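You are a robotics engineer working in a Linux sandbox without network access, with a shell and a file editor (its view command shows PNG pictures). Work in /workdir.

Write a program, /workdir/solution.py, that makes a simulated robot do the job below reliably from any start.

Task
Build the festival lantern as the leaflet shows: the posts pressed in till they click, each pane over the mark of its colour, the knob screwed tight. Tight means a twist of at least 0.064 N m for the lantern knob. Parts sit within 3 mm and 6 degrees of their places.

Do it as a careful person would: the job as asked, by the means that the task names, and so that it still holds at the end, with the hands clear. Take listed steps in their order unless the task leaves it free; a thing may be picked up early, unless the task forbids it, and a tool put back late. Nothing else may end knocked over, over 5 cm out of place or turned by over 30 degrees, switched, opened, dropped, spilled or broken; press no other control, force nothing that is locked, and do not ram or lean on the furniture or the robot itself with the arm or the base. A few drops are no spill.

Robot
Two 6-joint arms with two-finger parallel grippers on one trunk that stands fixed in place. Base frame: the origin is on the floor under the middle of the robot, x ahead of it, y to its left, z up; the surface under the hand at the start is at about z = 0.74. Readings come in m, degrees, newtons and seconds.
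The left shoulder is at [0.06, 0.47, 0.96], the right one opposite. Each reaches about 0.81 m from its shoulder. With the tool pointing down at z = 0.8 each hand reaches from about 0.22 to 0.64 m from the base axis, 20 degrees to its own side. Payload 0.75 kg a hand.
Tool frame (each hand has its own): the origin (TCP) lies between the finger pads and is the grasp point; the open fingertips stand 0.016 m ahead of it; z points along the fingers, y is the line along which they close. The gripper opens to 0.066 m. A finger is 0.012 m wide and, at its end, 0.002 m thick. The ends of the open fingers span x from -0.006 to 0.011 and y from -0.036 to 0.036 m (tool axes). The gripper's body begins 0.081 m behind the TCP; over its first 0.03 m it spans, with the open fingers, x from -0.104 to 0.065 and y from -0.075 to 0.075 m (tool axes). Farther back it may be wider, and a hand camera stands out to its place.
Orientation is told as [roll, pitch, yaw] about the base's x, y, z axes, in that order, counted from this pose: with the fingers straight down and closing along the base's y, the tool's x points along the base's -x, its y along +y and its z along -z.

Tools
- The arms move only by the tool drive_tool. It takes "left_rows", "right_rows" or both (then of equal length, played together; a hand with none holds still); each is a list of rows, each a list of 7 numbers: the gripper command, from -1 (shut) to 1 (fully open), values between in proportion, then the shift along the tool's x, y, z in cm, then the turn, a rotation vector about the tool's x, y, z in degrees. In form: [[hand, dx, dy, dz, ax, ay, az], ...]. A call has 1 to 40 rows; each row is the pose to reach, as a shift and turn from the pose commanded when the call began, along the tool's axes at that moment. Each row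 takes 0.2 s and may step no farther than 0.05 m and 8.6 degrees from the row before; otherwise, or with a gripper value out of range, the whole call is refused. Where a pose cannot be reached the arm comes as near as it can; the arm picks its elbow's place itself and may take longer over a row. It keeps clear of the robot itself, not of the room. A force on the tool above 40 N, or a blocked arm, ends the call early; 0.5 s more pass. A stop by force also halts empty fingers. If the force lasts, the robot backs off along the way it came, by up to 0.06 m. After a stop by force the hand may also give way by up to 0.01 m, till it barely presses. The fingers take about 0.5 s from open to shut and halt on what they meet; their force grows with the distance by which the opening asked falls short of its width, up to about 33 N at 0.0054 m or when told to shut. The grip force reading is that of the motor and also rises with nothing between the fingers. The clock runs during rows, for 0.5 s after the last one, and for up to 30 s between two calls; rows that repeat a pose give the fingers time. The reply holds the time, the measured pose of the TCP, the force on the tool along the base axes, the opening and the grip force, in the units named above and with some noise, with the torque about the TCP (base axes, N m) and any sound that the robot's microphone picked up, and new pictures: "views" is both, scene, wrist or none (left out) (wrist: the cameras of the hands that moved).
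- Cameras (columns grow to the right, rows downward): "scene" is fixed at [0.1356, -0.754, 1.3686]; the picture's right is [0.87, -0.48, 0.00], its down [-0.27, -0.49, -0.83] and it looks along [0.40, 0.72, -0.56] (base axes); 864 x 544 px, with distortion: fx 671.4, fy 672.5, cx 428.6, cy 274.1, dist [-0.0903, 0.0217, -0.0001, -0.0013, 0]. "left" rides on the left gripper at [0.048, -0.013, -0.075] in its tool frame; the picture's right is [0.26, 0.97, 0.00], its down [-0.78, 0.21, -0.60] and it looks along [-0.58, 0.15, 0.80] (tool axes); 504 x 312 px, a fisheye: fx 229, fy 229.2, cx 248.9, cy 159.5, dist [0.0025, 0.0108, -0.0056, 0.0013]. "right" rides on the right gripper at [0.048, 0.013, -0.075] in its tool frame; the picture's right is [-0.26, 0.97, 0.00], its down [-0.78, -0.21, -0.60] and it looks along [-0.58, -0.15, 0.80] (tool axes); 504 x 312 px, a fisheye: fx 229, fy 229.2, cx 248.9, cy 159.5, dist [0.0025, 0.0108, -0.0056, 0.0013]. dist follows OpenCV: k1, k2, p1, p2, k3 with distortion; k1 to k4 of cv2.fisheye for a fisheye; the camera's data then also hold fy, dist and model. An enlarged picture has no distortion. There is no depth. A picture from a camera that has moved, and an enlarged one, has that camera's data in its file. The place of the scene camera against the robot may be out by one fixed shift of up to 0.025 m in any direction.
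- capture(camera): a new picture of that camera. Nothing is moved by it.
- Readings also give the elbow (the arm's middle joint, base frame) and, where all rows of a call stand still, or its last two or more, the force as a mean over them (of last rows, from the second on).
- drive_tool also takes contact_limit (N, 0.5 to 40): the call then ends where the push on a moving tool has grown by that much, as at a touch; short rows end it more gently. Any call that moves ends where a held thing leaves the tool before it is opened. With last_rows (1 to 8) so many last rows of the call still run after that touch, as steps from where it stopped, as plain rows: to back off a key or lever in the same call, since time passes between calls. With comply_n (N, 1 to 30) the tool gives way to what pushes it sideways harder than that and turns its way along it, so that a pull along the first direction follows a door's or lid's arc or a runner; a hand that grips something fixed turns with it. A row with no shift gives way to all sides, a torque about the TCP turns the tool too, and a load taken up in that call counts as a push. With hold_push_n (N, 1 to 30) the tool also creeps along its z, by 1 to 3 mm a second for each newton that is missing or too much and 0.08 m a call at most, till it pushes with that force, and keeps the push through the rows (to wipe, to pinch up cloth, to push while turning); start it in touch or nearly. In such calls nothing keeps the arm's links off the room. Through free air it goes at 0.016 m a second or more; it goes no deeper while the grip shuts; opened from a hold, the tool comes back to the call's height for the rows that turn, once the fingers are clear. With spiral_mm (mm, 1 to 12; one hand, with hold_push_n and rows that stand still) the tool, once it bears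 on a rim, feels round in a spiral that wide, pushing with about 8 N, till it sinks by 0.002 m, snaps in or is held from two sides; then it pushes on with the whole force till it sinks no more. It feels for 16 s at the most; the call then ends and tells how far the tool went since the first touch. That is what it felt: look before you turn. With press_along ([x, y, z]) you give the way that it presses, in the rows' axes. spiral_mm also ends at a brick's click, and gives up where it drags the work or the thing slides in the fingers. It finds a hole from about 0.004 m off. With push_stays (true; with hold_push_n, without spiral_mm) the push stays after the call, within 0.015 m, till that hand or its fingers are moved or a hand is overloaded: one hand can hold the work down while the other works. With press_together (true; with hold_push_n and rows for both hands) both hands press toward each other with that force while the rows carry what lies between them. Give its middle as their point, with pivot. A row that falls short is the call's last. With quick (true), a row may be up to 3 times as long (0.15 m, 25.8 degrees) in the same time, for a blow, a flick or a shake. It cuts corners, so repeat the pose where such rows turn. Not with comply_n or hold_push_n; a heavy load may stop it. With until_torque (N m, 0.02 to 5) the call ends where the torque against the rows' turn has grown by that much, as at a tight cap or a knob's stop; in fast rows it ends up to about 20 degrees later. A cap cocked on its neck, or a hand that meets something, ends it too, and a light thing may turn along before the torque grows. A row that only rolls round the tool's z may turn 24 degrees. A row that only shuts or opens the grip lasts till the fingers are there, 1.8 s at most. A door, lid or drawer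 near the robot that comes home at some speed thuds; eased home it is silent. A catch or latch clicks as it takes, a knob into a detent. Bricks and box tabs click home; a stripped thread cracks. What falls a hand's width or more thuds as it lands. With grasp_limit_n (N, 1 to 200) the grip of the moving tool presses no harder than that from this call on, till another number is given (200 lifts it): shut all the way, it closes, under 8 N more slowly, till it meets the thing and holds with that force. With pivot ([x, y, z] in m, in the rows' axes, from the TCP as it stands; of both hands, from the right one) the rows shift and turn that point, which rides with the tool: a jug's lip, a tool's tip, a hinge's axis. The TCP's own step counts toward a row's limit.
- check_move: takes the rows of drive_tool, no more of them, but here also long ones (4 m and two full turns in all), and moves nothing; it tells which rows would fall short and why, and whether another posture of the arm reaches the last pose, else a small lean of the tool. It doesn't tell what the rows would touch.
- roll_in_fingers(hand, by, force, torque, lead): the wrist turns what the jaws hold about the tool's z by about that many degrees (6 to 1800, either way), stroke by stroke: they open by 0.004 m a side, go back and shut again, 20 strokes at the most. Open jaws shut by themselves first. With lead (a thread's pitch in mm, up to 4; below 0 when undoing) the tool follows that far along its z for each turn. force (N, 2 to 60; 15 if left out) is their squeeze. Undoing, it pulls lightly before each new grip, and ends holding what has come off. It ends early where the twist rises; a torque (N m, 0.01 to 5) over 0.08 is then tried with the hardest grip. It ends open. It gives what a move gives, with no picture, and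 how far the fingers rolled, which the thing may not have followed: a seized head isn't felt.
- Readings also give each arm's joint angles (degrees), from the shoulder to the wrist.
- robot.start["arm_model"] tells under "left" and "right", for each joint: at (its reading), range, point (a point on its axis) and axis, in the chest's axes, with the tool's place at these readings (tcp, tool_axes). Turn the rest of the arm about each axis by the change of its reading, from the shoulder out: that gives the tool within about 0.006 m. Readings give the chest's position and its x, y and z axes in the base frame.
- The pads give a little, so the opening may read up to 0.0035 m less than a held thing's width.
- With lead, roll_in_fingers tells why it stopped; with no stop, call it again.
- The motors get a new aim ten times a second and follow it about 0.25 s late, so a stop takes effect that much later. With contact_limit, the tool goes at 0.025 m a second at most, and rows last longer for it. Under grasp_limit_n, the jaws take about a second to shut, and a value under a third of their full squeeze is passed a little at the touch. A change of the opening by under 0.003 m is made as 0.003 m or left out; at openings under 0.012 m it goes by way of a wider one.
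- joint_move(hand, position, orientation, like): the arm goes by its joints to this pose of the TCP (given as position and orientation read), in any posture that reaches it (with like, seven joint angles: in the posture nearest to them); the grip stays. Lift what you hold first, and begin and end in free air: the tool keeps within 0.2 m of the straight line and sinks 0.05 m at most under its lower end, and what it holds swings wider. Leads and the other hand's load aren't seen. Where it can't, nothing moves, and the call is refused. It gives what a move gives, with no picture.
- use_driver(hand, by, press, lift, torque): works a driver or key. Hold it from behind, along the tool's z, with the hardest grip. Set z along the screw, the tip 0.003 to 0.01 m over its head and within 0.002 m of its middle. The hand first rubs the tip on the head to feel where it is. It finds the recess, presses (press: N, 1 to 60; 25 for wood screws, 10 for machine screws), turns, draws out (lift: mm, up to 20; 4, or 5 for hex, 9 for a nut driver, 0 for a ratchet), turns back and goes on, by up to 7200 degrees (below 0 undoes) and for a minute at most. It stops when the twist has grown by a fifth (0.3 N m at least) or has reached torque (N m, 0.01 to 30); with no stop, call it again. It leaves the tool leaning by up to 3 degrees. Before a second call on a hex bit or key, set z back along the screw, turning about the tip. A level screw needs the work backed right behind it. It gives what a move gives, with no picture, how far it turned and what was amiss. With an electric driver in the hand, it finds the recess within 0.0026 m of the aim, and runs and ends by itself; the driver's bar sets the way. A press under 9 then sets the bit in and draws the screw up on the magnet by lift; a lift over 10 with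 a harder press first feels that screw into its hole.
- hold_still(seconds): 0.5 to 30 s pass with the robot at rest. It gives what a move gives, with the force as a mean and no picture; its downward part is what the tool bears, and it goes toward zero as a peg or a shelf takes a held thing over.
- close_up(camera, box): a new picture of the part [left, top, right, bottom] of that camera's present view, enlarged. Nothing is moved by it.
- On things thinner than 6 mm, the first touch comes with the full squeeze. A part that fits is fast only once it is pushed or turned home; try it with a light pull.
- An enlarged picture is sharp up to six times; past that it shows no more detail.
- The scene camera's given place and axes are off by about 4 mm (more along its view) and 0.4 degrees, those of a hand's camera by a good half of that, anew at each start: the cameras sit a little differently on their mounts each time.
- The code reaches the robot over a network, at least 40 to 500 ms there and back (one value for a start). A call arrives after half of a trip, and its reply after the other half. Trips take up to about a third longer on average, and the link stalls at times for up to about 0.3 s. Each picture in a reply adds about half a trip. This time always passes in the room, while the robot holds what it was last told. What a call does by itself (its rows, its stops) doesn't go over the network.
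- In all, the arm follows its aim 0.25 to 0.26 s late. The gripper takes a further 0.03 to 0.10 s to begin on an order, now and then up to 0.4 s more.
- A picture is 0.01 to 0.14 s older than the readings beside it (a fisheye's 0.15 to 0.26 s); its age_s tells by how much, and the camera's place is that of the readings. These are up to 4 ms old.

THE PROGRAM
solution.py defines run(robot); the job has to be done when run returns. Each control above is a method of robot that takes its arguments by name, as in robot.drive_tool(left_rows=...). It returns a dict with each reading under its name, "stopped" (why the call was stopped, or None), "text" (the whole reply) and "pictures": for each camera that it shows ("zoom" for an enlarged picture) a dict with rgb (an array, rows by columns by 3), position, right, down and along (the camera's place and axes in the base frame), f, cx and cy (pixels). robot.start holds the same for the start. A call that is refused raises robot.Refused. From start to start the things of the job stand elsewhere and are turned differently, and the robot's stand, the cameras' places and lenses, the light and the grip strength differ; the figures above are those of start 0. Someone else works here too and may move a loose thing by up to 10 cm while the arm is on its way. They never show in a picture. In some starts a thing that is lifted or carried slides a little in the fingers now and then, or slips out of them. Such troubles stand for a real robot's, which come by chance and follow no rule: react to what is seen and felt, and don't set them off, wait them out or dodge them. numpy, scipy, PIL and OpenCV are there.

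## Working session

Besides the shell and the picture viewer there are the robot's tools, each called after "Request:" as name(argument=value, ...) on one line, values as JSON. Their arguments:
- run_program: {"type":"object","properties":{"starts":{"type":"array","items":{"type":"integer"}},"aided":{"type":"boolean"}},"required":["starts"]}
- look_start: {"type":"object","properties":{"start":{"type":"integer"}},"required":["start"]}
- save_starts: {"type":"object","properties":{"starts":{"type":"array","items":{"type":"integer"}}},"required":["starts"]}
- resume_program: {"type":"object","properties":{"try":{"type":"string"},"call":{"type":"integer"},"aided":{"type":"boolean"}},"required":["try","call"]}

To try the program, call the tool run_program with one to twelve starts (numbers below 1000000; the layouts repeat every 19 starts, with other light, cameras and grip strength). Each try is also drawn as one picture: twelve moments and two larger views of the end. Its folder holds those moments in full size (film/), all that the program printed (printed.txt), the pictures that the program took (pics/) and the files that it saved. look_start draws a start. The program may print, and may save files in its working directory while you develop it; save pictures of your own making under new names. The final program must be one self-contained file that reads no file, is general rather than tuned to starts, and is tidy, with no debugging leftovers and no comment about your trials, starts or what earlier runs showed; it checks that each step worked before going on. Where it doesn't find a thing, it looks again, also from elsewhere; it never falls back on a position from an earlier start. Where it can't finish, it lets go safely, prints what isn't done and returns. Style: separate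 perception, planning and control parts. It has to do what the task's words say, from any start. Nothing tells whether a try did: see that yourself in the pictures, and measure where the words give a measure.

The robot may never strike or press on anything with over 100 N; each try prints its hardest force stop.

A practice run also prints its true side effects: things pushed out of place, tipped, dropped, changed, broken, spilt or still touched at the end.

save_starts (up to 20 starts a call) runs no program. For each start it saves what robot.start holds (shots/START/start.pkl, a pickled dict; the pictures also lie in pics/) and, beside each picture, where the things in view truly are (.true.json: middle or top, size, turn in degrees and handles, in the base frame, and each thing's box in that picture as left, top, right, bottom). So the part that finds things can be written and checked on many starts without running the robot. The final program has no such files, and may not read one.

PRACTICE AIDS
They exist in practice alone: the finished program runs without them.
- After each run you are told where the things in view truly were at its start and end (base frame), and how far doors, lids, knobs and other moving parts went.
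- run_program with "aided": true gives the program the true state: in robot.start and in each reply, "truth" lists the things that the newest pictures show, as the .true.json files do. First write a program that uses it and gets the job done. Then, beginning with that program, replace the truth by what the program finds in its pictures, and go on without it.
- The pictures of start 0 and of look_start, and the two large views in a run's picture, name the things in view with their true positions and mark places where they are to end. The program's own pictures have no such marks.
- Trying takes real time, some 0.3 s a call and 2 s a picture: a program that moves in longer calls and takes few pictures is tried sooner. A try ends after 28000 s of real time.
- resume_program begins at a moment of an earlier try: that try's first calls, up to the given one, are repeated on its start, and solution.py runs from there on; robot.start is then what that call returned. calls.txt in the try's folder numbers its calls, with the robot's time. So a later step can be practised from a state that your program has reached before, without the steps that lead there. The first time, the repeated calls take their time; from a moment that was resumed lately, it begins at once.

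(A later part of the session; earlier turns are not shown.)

```bash
cd /workdir && wc -l dev/src/* && ls runs 2>/dev/null | tail -20; ls; free -m; df -h . | tail -1
```

```text
   167 dev/src/a_geometry.py
   300 dev/src/b_shapes.py
   333 dev/src/c_vision.py
   184 dev/src/d_chain.py
   358 dev/src/e_world.py
   250 dev/src/f_arm.py
   245 dev/src/g_look.py
   520 dev/src/h_job.py
  2357 total
032_start158
032_start159
033_start151
033_start154
033_start157
033_start160
033_start161
033_start164
034_start165
034_start166
034_start167
034_start168
034_start169
034_start170
034_start171
034_start172
034_start173
034_start174
034_start175
034_start176
dev
pics
runs
shots
solution.py
start0
tmp
               total        used        free      shared  buff/cache   available
Mem:            3984         295        3757          13         111        3689
Swap:              0           0           0
/dev/vda        252G  3.1G   79G   4% /
```

```bash
cd /workdir && cat dev/src/a_geometry.py dev/src/b_shapes.py
```

```text
"""Builds the festival lantern: candle, six posts, six panes, crown ring, dome and knob.

The file has five parts: geometry, the shapes of the things, perception, planning and
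control; the job itself follows at the end. Units are metres, radians and newtons.
"""
import contextlib
import functools
import itertools

import cv2
import numpy as np
from scipy.optimize import least_squares
from scipy.spatial import ConvexHull
from scipy.spatial.transform import Rotation

MM = 1e-3
DEG = np.pi / 180
UP = np.array([0.0, 0.0, 1.0])
FINGERS_DOWN = np.diag([-1.0, 1.0, -1.0])
inv = np.linalg.inv
norm = np.linalg.norm


class Trouble(Exception):
    """A step cannot be done."""


class Upset(Trouble):
    """Things are not as they were thought to be; a new look may mend that."""


# ======================================================================================
# Geometry
# ======================================================================================

def frame(rotation=np.eye(3), position=(0, 0, 0)):
    pose = np.eye(4)
    pose[:3, :3], pose[:3, 3] = rotation, position
    return pose


def turn(vector):
    return cv2.Rodrigues(np.asarray(vector, float))[0]


def shift(x=0.0, y=0.0, z=0.0):
    return frame(position=(x, y, z))


def upright(position, yaw=0.0):
    return frame(turn(UP * yaw), position)


def twist(step):
    """The pose that a shift and a rotation vector stand for."""
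    return frame(turn(step[3:6]), step[:3])


def untwist(pose):
    return np.r_[pose[:3, 3], Rotation.from_matrix(pose[:3, :3]).as_rotvec()]


def gap(pose, target):
    """Shift and turn, along the base axes, that take a pose to a target."""
    return np.r_[target[:3, 3] - pose[:3, 3],
                 Rotation.from_matrix(target[:3, :3] @ pose[:3, :3].T).as_rotvec()]


def apply(pose, points):
    return np.asarray(points, float) @ pose[:3, :3].T + pose[:3, 3]


def unit(vectors):
    return vectors / np.maximum(norm(vectors, axis=-1, keepdims=True), 1e-12)


def heading(angle):
    return np.array([np.cos(angle), np.sin(angle), 0.0])


def bearing(vector):
    return np.arctan2(vector[1], vector[0])


def yaw_of(pose):
    return bearing(pose[:3, 0])


def tilt_of(pose):
    return np.arccos(np.clip(pose[2, 2], -1, 1))


def wrap(angle, period=2 * np.pi):
    return (angle + period / 2) % period - period / 2


def polygon(radius, z, corners, start=0.0):
    angles = start + np.arange(corners) * 2 * np.pi / corners
    return np.c_[radius * np.cos(angles), radius * np.sin(angles), np.full(corners, z)]


def lathe(profile, corners=36, start=0.0):
    """The corners of a body of revolution with the given (radius, height) profile."""
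    return np.vstack([polygon(r, z, corners, start) for r, z in profile])


def box(xs, ys, zs):
    return np.array(list(itertools.product(xs, ys, zs)), float)


def along_path(corners, step, closed=True, trim=0.0):
    """Points and tangents spread evenly along a polyline, keeping off its corners by trim."""
    corners = np.asarray(corners, float)
    ends = np.roll(corners, -1, axis=0)
    if not closed:
        corners, ends = corners[:-1], ends[:-1]
    tangents = unit(ends - corners)
    lengths = np.maximum(norm(ends - corners, axis=1) - 2 * trim, 0)
    edges = np.r_[0, np.cumsum(lengths)]
    count = max(int(edges[-1] / step), 1)
    way = (np.arange(count) + 0.5) * edges[-1] / count
    i = np.clip(np.searchsorted(edges, way) - 1, 0, len(corners) - 1)
    return corners[i] + tangents[i] * (way - edges[i] + trim)[:, None], tangents[i]


def thin_out(points, cell):
    return points[np.unique(np.floor(points / cell), axis=0, return_index=True)[1]]


class Solid:
    """A convex body, given by its corners."""

    def __init__(self, corners):
        hull = ConvexHull(corners)
        self.corners = np.asarray(corners)[hull.vertices]
        self.planes = np.unique(hull.equations.round(6), axis=0)
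        self.triangles = np.asarray(corners)[hull.simplices]
        self.middle = self.corners.mean(0)

    def surface(self, step):
        points = [self.corners]
        for a, b, c in self.triangles:
            count = int(max(norm(a - b), norm(b - c), norm(c - a)) / step) + 1
            i, j = np.triu_indices(count + 1)
            points.append(a + np.outer(i / count, b - a) + np.outer(1 - j / count, c - a))
        return np.vstack(points)

    def hides(self, eye, points, margin):
        """Whether the body, grown by the margin, lies between the eye and the points."""
        at_eye = self.planes[:, :3] @ eye + self.planes[:, 3] - margin
        slope = (points - eye) @ self.planes[:, :3].T
        slope = np.where(np.abs(slope) < 1e-12, 1e-12, slope)
        crossing = -at_eye / slope
        enter = np.where(slope < 0, crossing, 0).max(1)
        leave = np.where(slope > 0, crossing, 1).min(1)
        return np.maximum(enter, 0) < np.minimum(leave, 1)

    def silhouette(self, eye, step):
        """Points and tangents of the outline that the body shows to the eye."""
        axis = unit(self.middle - eye)
        across = unit(np.cross(axis, [0.31, 0.57, 0.11]))
        rays = self.corners - eye
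        flat = rays @ np.c_[across, np.cross(axis, across)] / (rays @ axis)[:, None]
        rim = cv2.convexHull((flat * 1000).astype(np.float32), returnPoints=False).ravel()
        return along_path(self.corners[rim], step)


# ======================================================================================
# The shapes of the things
# ======================================================================================

TABLE = 0.74
WORK_AREA = np.array([(0.12, -0.72), (0.8, 0.6)])
TABLE_SAMPLES = box(np.arange(0.25, 0.7, 0.015), np.arange(-0.65, 0.45, 0.015), [TABLE])
TRAY_FLOOR = 4 * MM
BASE_HEIGHT = 22 * MM
SOCKET_CIRCLE = 62 * MM
PEG, POST_BODY, POST_TOP = 13 * MM, 106 * MM, 116 * MM
RING_HEIGHT = 11 * MM
RECESS, SPIGOT, NECK_TOP, THREAD_TOP = 7 * MM, 6 * MM, 53 * MM, 60 * MM
RACK_PITCH = 46 * MM
LEAFLET_LEAN = np.tan(20 * DEG)
TRAY_INSIDE = np.array([133, 113]) * MM
RACK_MIDDLE = np.array([2.5 * RACK_PITCH, 0.05, 0.04])
PANE_COLOURS = ("pink", "orange", "teal")
MARK_COLOURS = PANE_COLOURS * 2

# The colours of the things under even light.
PAINT = {
    "pink": (205, 75, 145), "orange": (235, 130, 55), "teal": (45, 140, 150), "red": (190, 40, 50),
    "wood": (150, 95, 70), "gold": (160, 115, 30), "table": (195, 160, 125),
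}
# How paints of little colour differ from the table (see tints_of), and how much that varies.
PLAIN_PAINT = {
    "table": ((0, 0, -0.05), (0.07, 0.07, 0.3)), "wood": ((0.16, -0.02, -0.37), (0.06, 0.08, 0.25)),
    "wax": ((-0.15, 0.16, 0.2), (0.07, 0.08, 0.35)), "brass": ((-0.03, -0.45, -0.3), (0.12, 0.2, 0.5)),
    "blue": ((-0.35, 0.5, -0.6), (0.12, 0.15, 0.35)), "dark": ((0.2, 0.05, -1.5), (0.22, 0.2, 0.5)),
}


def contrast(left, right):
    """The way in which the colour changes across an edge, from its right to its left."""
    return unit(np.log(np.array(PAINT[left], float) / PAINT[right]))


class Shape:
    """Convex solids, and the edges by which a camera can place them.

    outlined are those solids whose silhouettes show; lines are (points, tangents) or
    (points, tangents, contrast) of edges that are fixed on the thing.
    """

    def __init__(self, solids=(), outlined=(), lines=(), step=2 * MM):
        self.outlined = [Solid(corners) for corners in outlined]
        self.solids = [Solid(corners) for corners in solids] + self.outlined
        self.lines, self.step = list(lines), step
        self.hull = Solid(np.vstack([solid.corners for solid in self.solids]))
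        self.corners = self.hull.corners

    def cloud(self):
        """Points all over the surface."""
        return thin_out(np.vstack([solid.surface(5 * MM) for solid in self.solids]), 6 * MM)

    def edges(self, eye):
        """Points, tangents and contrasts of the edges that the thing does not hide itself."""
        parts = self.lines + [solid.silhouette(eye, self.step) for solid in self.outlined]
        points, tangents = (np.vstack([part[i] for part in parts]) for i in (0, 1))
        tints = np.vstack([np.tile(part[2] if len(part) > 2 else np.zeros(3), (len(part[0]), 1)) for part in parts])
        shown = ~self.hides(eye, points, -0.15 * MM)
        return points[shown], tangents[shown], tints[shown]

    def hides(self, eye, points, margin):
        hidden = np.zeros(len(points), bool)
        near = np.flatnonzero(self.hull.hides(eye, points, max(margin, 0)))
        if len(near):
            for solid in self.solids:
                hidden[near] |= solid.hides(eye, points[near], margin)
        return hidden


class Group:
    """Several shapes, each with its pose, that a camera places as one."""

    def __init__(self, members):
        self.members = members
        self.corners = np.vstack([apply(pose, shape.corners) for shape, pose in members])

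    def edges(self, eye):
        parts = []
        for shape, pose in self.members:
            points, tangents, tints = shape.edges(apply(inv(pose), eye))
            points = apply(pose, points)
            shown = np.ones(len(points), bool)
            for other, place in self.members:
                if place is not pose:
                    shown &= ~other.hides(apply(inv(place), eye), apply(inv(place), points), -0.15 * MM)
            parts.append((points[shown], tangents[shown] @ pose[:3, :3].T, tints[shown]))
        return tuple(np.vstack(part) for part in zip(*parts))


def round_edge(radius, z, middle=(0, 0, 0), step=3 * MM):
    return along_path(polygon(radius, z, 48) + middle, step)


def socket_pose(k):
    """In the base's frame, the place of post k."""
    return upright(SOCKET_CIRCLE * heading(60 * DEG * k))


def bay_pose(k):
    """In the base's frame, the place of the pane over mark k, between posts k and k + 1."""
    angle = (30 + 60 * k) * DEG
    return upright(SOCKET_CIRCLE * np.cos(30 * DEG) * heading(angle), angle + np.pi / 2)


def mark_corners(k):
    corners = np.array([(48, -17, 0), (72, -17, 0), (72, 17, 0), (48, 17, 0)]) * MM
    return apply(upright((0, 0, 0), (30 + 60 * k) * DEG), corners)


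def make_base():
    """The frame lies in the middle of the top, with x toward socket 0."""
    lines = [(*along_path(mark_corners(k), 3 * MM, trim=1.5 * MM), contrast(colour, "wood"))
             for k, colour in enumerate(MARK_COLOURS)]
    lines.append(along_path(polygon(88 * MM, 0, 6), 4 * MM, trim=2 * MM))
    return Shape([lathe([(88 * MM, -BASE_HEIGHT), (88 * MM, 0)], 6)], lines=lines)


def make_post():
    """The frame lies where the peg begins, with x toward a groove."""
    section = [(5.3, 0.7), (8.62, 2.58), (9.6, 0)]
    top = [(5.8, 0), (9.3, 1.3), (9.6, 0)]
    rib = np.array([(u, side * v, z) for z, corners in ((3.5, section), (103.4, section), (106, top))
                    for u, v in corners for side in (1, -1)]) * MM
    ribs = [apply(upright((0, 0, 0), (30 + 60 * k) * DEG), rib) for k in range(6)]
    core = lathe([(5.8 * MM, 0), (5.8 * MM, POST_BODY)], 6, 30 * DEG)
    peg = lathe([(4 * MM, -PEG), (5.2 * MM, 2 * MM - PEG), (5.2 * MM, 0)], 6, 30 * DEG)
    pin = lathe([(4.05 * MM, POST_BODY), (4.05 * MM, POST_BODY + 6 * MM), (1.8 * MM, POST_TOP)], 16)
    return Shape([core, peg], ribs + [pin], [round_edge(1.8 * MM, POST_TOP, step=0.5 * MM)], 1.5 * MM)


def make_pane():
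    """The frame lies in the middle of the foot, with y across the faces."""
    outline = [(22.5, 0), (25.5, 3), (25.5, 101), (22.5, 104)]
    return Shape(outlined=[np.array([(s * x, y, z) for x, z in outline for s in (1, -1) for y in (-1.5, 1.5)]) * MM])


def make_ring():
    """The frame lies in the middle of the underside, with x toward a hole."""
    piece = np.array([(80, 0), (60, 34.64), (36.1, 20.85), (41.7, 0)]) * MM
    pieces = [apply(upright((0, 0, 0), 60 * DEG * k), [(x, side * y, z) for x, y in piece for z in (0, RING_HEIGHT)])
              for k in range(6) for side in (1, -1)]
    lines = [along_path(polygon(80 * MM, RING_HEIGHT, 6), 3 * MM, trim=2 * MM), round_edge(41.7 * MM, RING_HEIGHT)]
    lines += [round_edge(6.3 * MM, RING_HEIGHT, socket_pose(k)[:3, 3]) for k in range(6)]
    return Shape(pieces, lines=lines)


def make_dome():
    """The frame lies in the middle of the underside."""
    shell = [(46, 6)] + [(46 * np.cos(a), 9.5 + 31 * np.sin(a)) for a in np.linspace(0, 80 * DEG, 9)]
    neck, stud = [(11.4, 38), (11.4, 52), (10.5, 53)], [(2.9, 53), (2.9, 63.5), (2, 65)]
    return Shape([lathe(np.array([(40, 0), (40, 6)]) * MM)], [lathe(np.array(p) * MM) for p in (shell, neck, stud)])


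def tray_sides(xs, ys):
    """The four sides of a tray that spans these millimetres."""
    sides = [box((x, x + 6 * s), ys, (0, 11)) for x, s in zip(xs, (1, -1))]
    sides += [box(xs, (y, y + 6 * s), (0, 11)) for y, s in zip(ys, (1, -1))]
    return [corners * MM for corners in sides]


def make_rack():
    """The tray with its two racks. The frame lies on the table under the first post, x along the row."""
    batten = np.array([(-13, -14), (243, -14), (247, -10), (247, 10), (243, 14), (-13, 14), (-17, 10), (-17, -10)])
    rails = [[(-15, y, 24), (245, y, 24)] for y in (97, 143)]
    lines = [along_path(np.c_[batten, np.full(8, 19)] * MM, 5 * MM)]
    lines += [along_path(np.array(rail) * MM, 5 * MM, closed=False) for rail in rails]
    solids = [np.array([(x, y, z) for x, y in batten for z in (4, 19)]), box((-17, 247), (97, 143), (4, 24))]
    return Shape([corners * MM for corners in solids] + tray_sides((-23, 253), (-42, 192)), lines=lines)


def make_tray():
    """The tray that holds the ring. The frame lies on the table under its middle."""
    rim = np.array([(139, 119, 11), (-139, 119, 11), (-139, -119, 11), (139, -119, 11)]) * MM
    return Shape(tray_sides((-139, 139), (-119, 119)), lines=[along_path(rim, 6 * MM, trim=20 * MM)])


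def make_leaflet():
    """The leaflet on its stand. The frame lies under the middle of its lower edge, with x toward its back."""
    side = ((5, 0), (190, 0), (5 + 280 * LEAFLET_LEAN, 280))
    return Shape([np.array([(x, y, z) for x, z in side for y in (-208, 208)]) * MM])


BASE, POST, PANE, RING, DOME = make_base(), make_post(), make_pane(), make_ring(), make_dome()
RACK, TRAY, LEAFLET = make_rack(), make_tray(), make_leaflet()
CANDLE = Shape(outlined=[lathe(np.array(profile) * MM) for profile in
                         ([(19, 0), (19, 38.5), (17.8, 40)], [(2.2, 40), (4, 45), (0.8, 58)])])

KNOB = Shape(outlined=[lathe(np.array(profile) * MM) for profile in
                       ([(12, 0), (12, 14.5), (11, 16), (4.6, 20.5)], [(4.6, 20.5), (3.3, 25.5), (0.3, 28)])], step=1.5 * MM)

# One finger in the tool's frame, with its tip on the plane y = 0, and the rest of the hand.
FINGER_PARTS = [
    np.vstack([box((-2, 8), (0, 3), [17]), box((-28, 20), (4.5, 26), [-35])]) * MM,
    np.vstack([box((-28, 20), (4.5, 26), [-35]), box((-34, 27), (6, 28), [-47, -75])]) * MM,
]
FINGERS = [Shape([part * [1, side, 1] for part in FINGER_PARTS]) for side in (1, -1)]
HAND = Shape([box((-50, 28), (-75, 75), (-72, -200)) * MM, box((-104, 0), (-45, 45), (-90, -140)) * MM,
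              box((25, 65), (-30, 30), (-68, -95)) * MM])
PAD = np.array([2.5, 0, 11]) * MM        # where the fingertips press
FINGERTIP = np.array([3, 0, 16.5]) * MM
FULL_OPENING = 0.066
ROBOT_PLATE = Shape([box((0.05, 0.175), (-0.6, 0.6), (0.82, 0.855))])
SHAPES = {"robot": ROBOT_PLATE, "leaflet": LEAFLET, "tray": TRAY, "rack": RACK, "base": BASE, "candle": CANDLE,
          "post": POST, "pane": PANE, "ring": RING, "dome": DOME, "knob": KNOB}
ROUND_KINDS = ("candle", "dome", "knob")
LOOSE_KINDS = (*ROUND_KINDS, "ring")
# The parts that may topple: the height of their waist, and the tilts at which they come to rest.
WAISTS = {"candle": 21 * MM, "knob": 8 * MM}
RESTING_TILTS = {"candle": (90,), "knob": (90, 129)}


def resting_pose(kind, rotation):
    """The pose of a part that is turned like this and touches the ground, with its waist over the origin."""
    return frame(rotation, (*(-WAISTS[kind] * rotation[:2, 2]), -(SHAPES[kind].corners @ rotation[2]).min()))


def resting_poses(kind):
    """The ways in which a part may stand or lie."""
    lying = [turn(UP * yaw * DEG) @ turn((0, tilt * DEG, 0)) for tilt in RESTING_TILTS[kind] for yaw in range(0, 360, 24)]
    return [resting_pose(kind, rotation) for rotation in [np.eye(3), *lying]]


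class Pattern:
    """The paints by which a thing is first made out in a wide picture.

    A patch holds a paint, a height over the table, points about the thing's middle and a weight,
    which is negative where the paint should not be. period is the turn after which it looks the same.
    """

    def __init__(self, patches, period=0.0, step=6 * DEG):
        self.patches = [(paint, height * MM, points, weight) for paint, height, points, weight in patches]
        self.yaws = np.arange(0, max(period, step) - step / 2, step)


def patch(xs, ys):
    """Points all over a rectangle that is given in millimetres."""
    return box(np.arange(xs[0], xs[1] + 0.1, 1.5), np.arange(ys[0], ys[1] + 0.1, 1.5), [0]) * MM


def band(inner, outer, corners=48):
    """Points between two regular polygons with these radii in millimetres."""
    return np.vstack([along_path(polygon(r * MM, 0, corners), 1.5 * MM)[0] for r in np.arange(inner + 0.5, outer, 1.5)])


def border(xs, ys, inner, outer):
    """Points along a rectangle, from inner to outer millimetres outside it."""
    points = patch(np.add(xs, (-outer, outer)), np.add(ys, (-outer, outer)))
    outside = np.abs(points[:, :2] / MM - [np.mean(xs), np.mean(ys)]) - [np.ptp(xs) / 2, np.ptp(ys) / 2]
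    return points[outside.max(1) > inner]


def marks(*bays):
    return np.vstack([apply(upright((0, 0, 0), (30 + 60 * k) * DEG), patch((48, 72), (-17, 17))) for k in bays])


# Strips on the leaflet's page, beside it and before it: their heights, points and weights.
LEAFLET_STRIPS = [*[(height, patch((0, 0), (-205, 205)), 0.2) for height in (10, 25, 100, 180, 260)],
                  *[(height, box([0], (-235, -225, -217, 217, 225, 235), [0]) * MM, -0.15) for height in (25, 100, 180)],
                  (0, patch((-20, -4), (-205, 205)), -0.4)]
PATTERNS = {
    "base": Pattern([("pink", 22, marks(0, 3), 0.5), ("pink", 22, marks(1, 2, 4, 5), -0.5), ("pink", 22, band(0, 40), -0.5),
                     ("teal", 22, marks(2, 5), 0.5), ("teal", 22, marks(0, 1, 3, 4), -0.5), ("teal", 22, band(0, 40), -0.5)], np.pi),
    "ring": Pattern([("wood", 23, band(52, 78, 6), 1), ("wood", 23, band(0, 34), -0.6), ("wood", 23, band(84, 96, 6), -0.6)], 60 * DEG, 4 * DEG),
    "tray": Pattern([("blue", 8, border((-139, 139), (-119, 119), -14, -2), 1),
                     ("blue", 8, border((-139, 139), (-119, 119), 2, 14), -1)], np.pi, 3 * DEG),
    "dome": Pattern([("red", 12, band(0, 42), 0.6), ("red", 30, band(0, 30), 0.4), ("red", 12, band(54, 66), -1)]),
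    "candle": Pattern([("wax", 4, band(0, 17), 0.4), ("wax", 22, band(0, 17), 0.3), ("wax", 41, band(9, 17), 0.3),
                       ("wax", 4, band(23, 30), -0.5), ("wax", 41, band(23, 30), -0.5)]),
    "knob": Pattern([("brass", 6, band(0, 10), 0.3), ("brass", 15, band(0, 10), 0.3), ("brass", 8, band(18, 26), -0.5),
                     (("table", "blue"), 8, band(18, 30), 0.4)]),
    "rack": Pattern([("blue", 8, border((-23, 253), (-42, 192), -12, -2), 1),
                     ("blue", 8, border((-23, 253), (-42, 192), 2, 12), -1)], 2 * np.pi, 3 * DEG),
    "leaflet": Pattern([(paint, height, points + (height * LEAFLET_LEAN * MM, 0, 0), sense * weight)
                        for paint, sense in (("wax", 1), ("table", -1)) for height, points, weight in LEAFLET_STRIPS],
                       2 * np.pi, 3 * DEG),
}
# What a part shows where it stands on another thing: its paint, points, their heights and its weight.
PART_PATCHES = {"post": ("dark", band(0, 6), (30, 95), 1), "pane": (PANE_COLOURS, patch((-22, 22), (0, 0)), (45, 95), 1),
                "ring": ("wood", band(52, 78, 6), (11,), 5), "dome": ("red", band(0, 36), (15,), 7)}


def pattern_with(kind, floor, parts):
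    """The pattern of a thing whose frame lies so high over the table, with these parts standing on it."""
    own, spots = PATTERNS[kind], {}
    parts = [part for part in parts if part.kind in PART_PATCHES]
    total = sum(PART_PATCHES[part.kind][3] for part in parts)
    share = min(0.05 * total, 0.6)
    for part in parts:
        paint, points, heights, weight = PART_PATCHES[part.kind]
        for height in heights:
            key = part.colour or paint, round((floor + part.local[2, 3]) / MM + height, -1)
            spots.setdefault(key, []).append((apply(part.local, points), share * weight / total / len(heights)))
    patches = [(paint, height / MM, points, weight * (1 - share)) for paint, height, points, weight in own.patches]
    patches += [(*key, np.vstack([points for points, _ in spot]), sum(weight for _, weight in spot)) for key, spot in spots.items()]
    return Pattern(patches, 2 * np.pi, 4 * DEG) if parts else own
```

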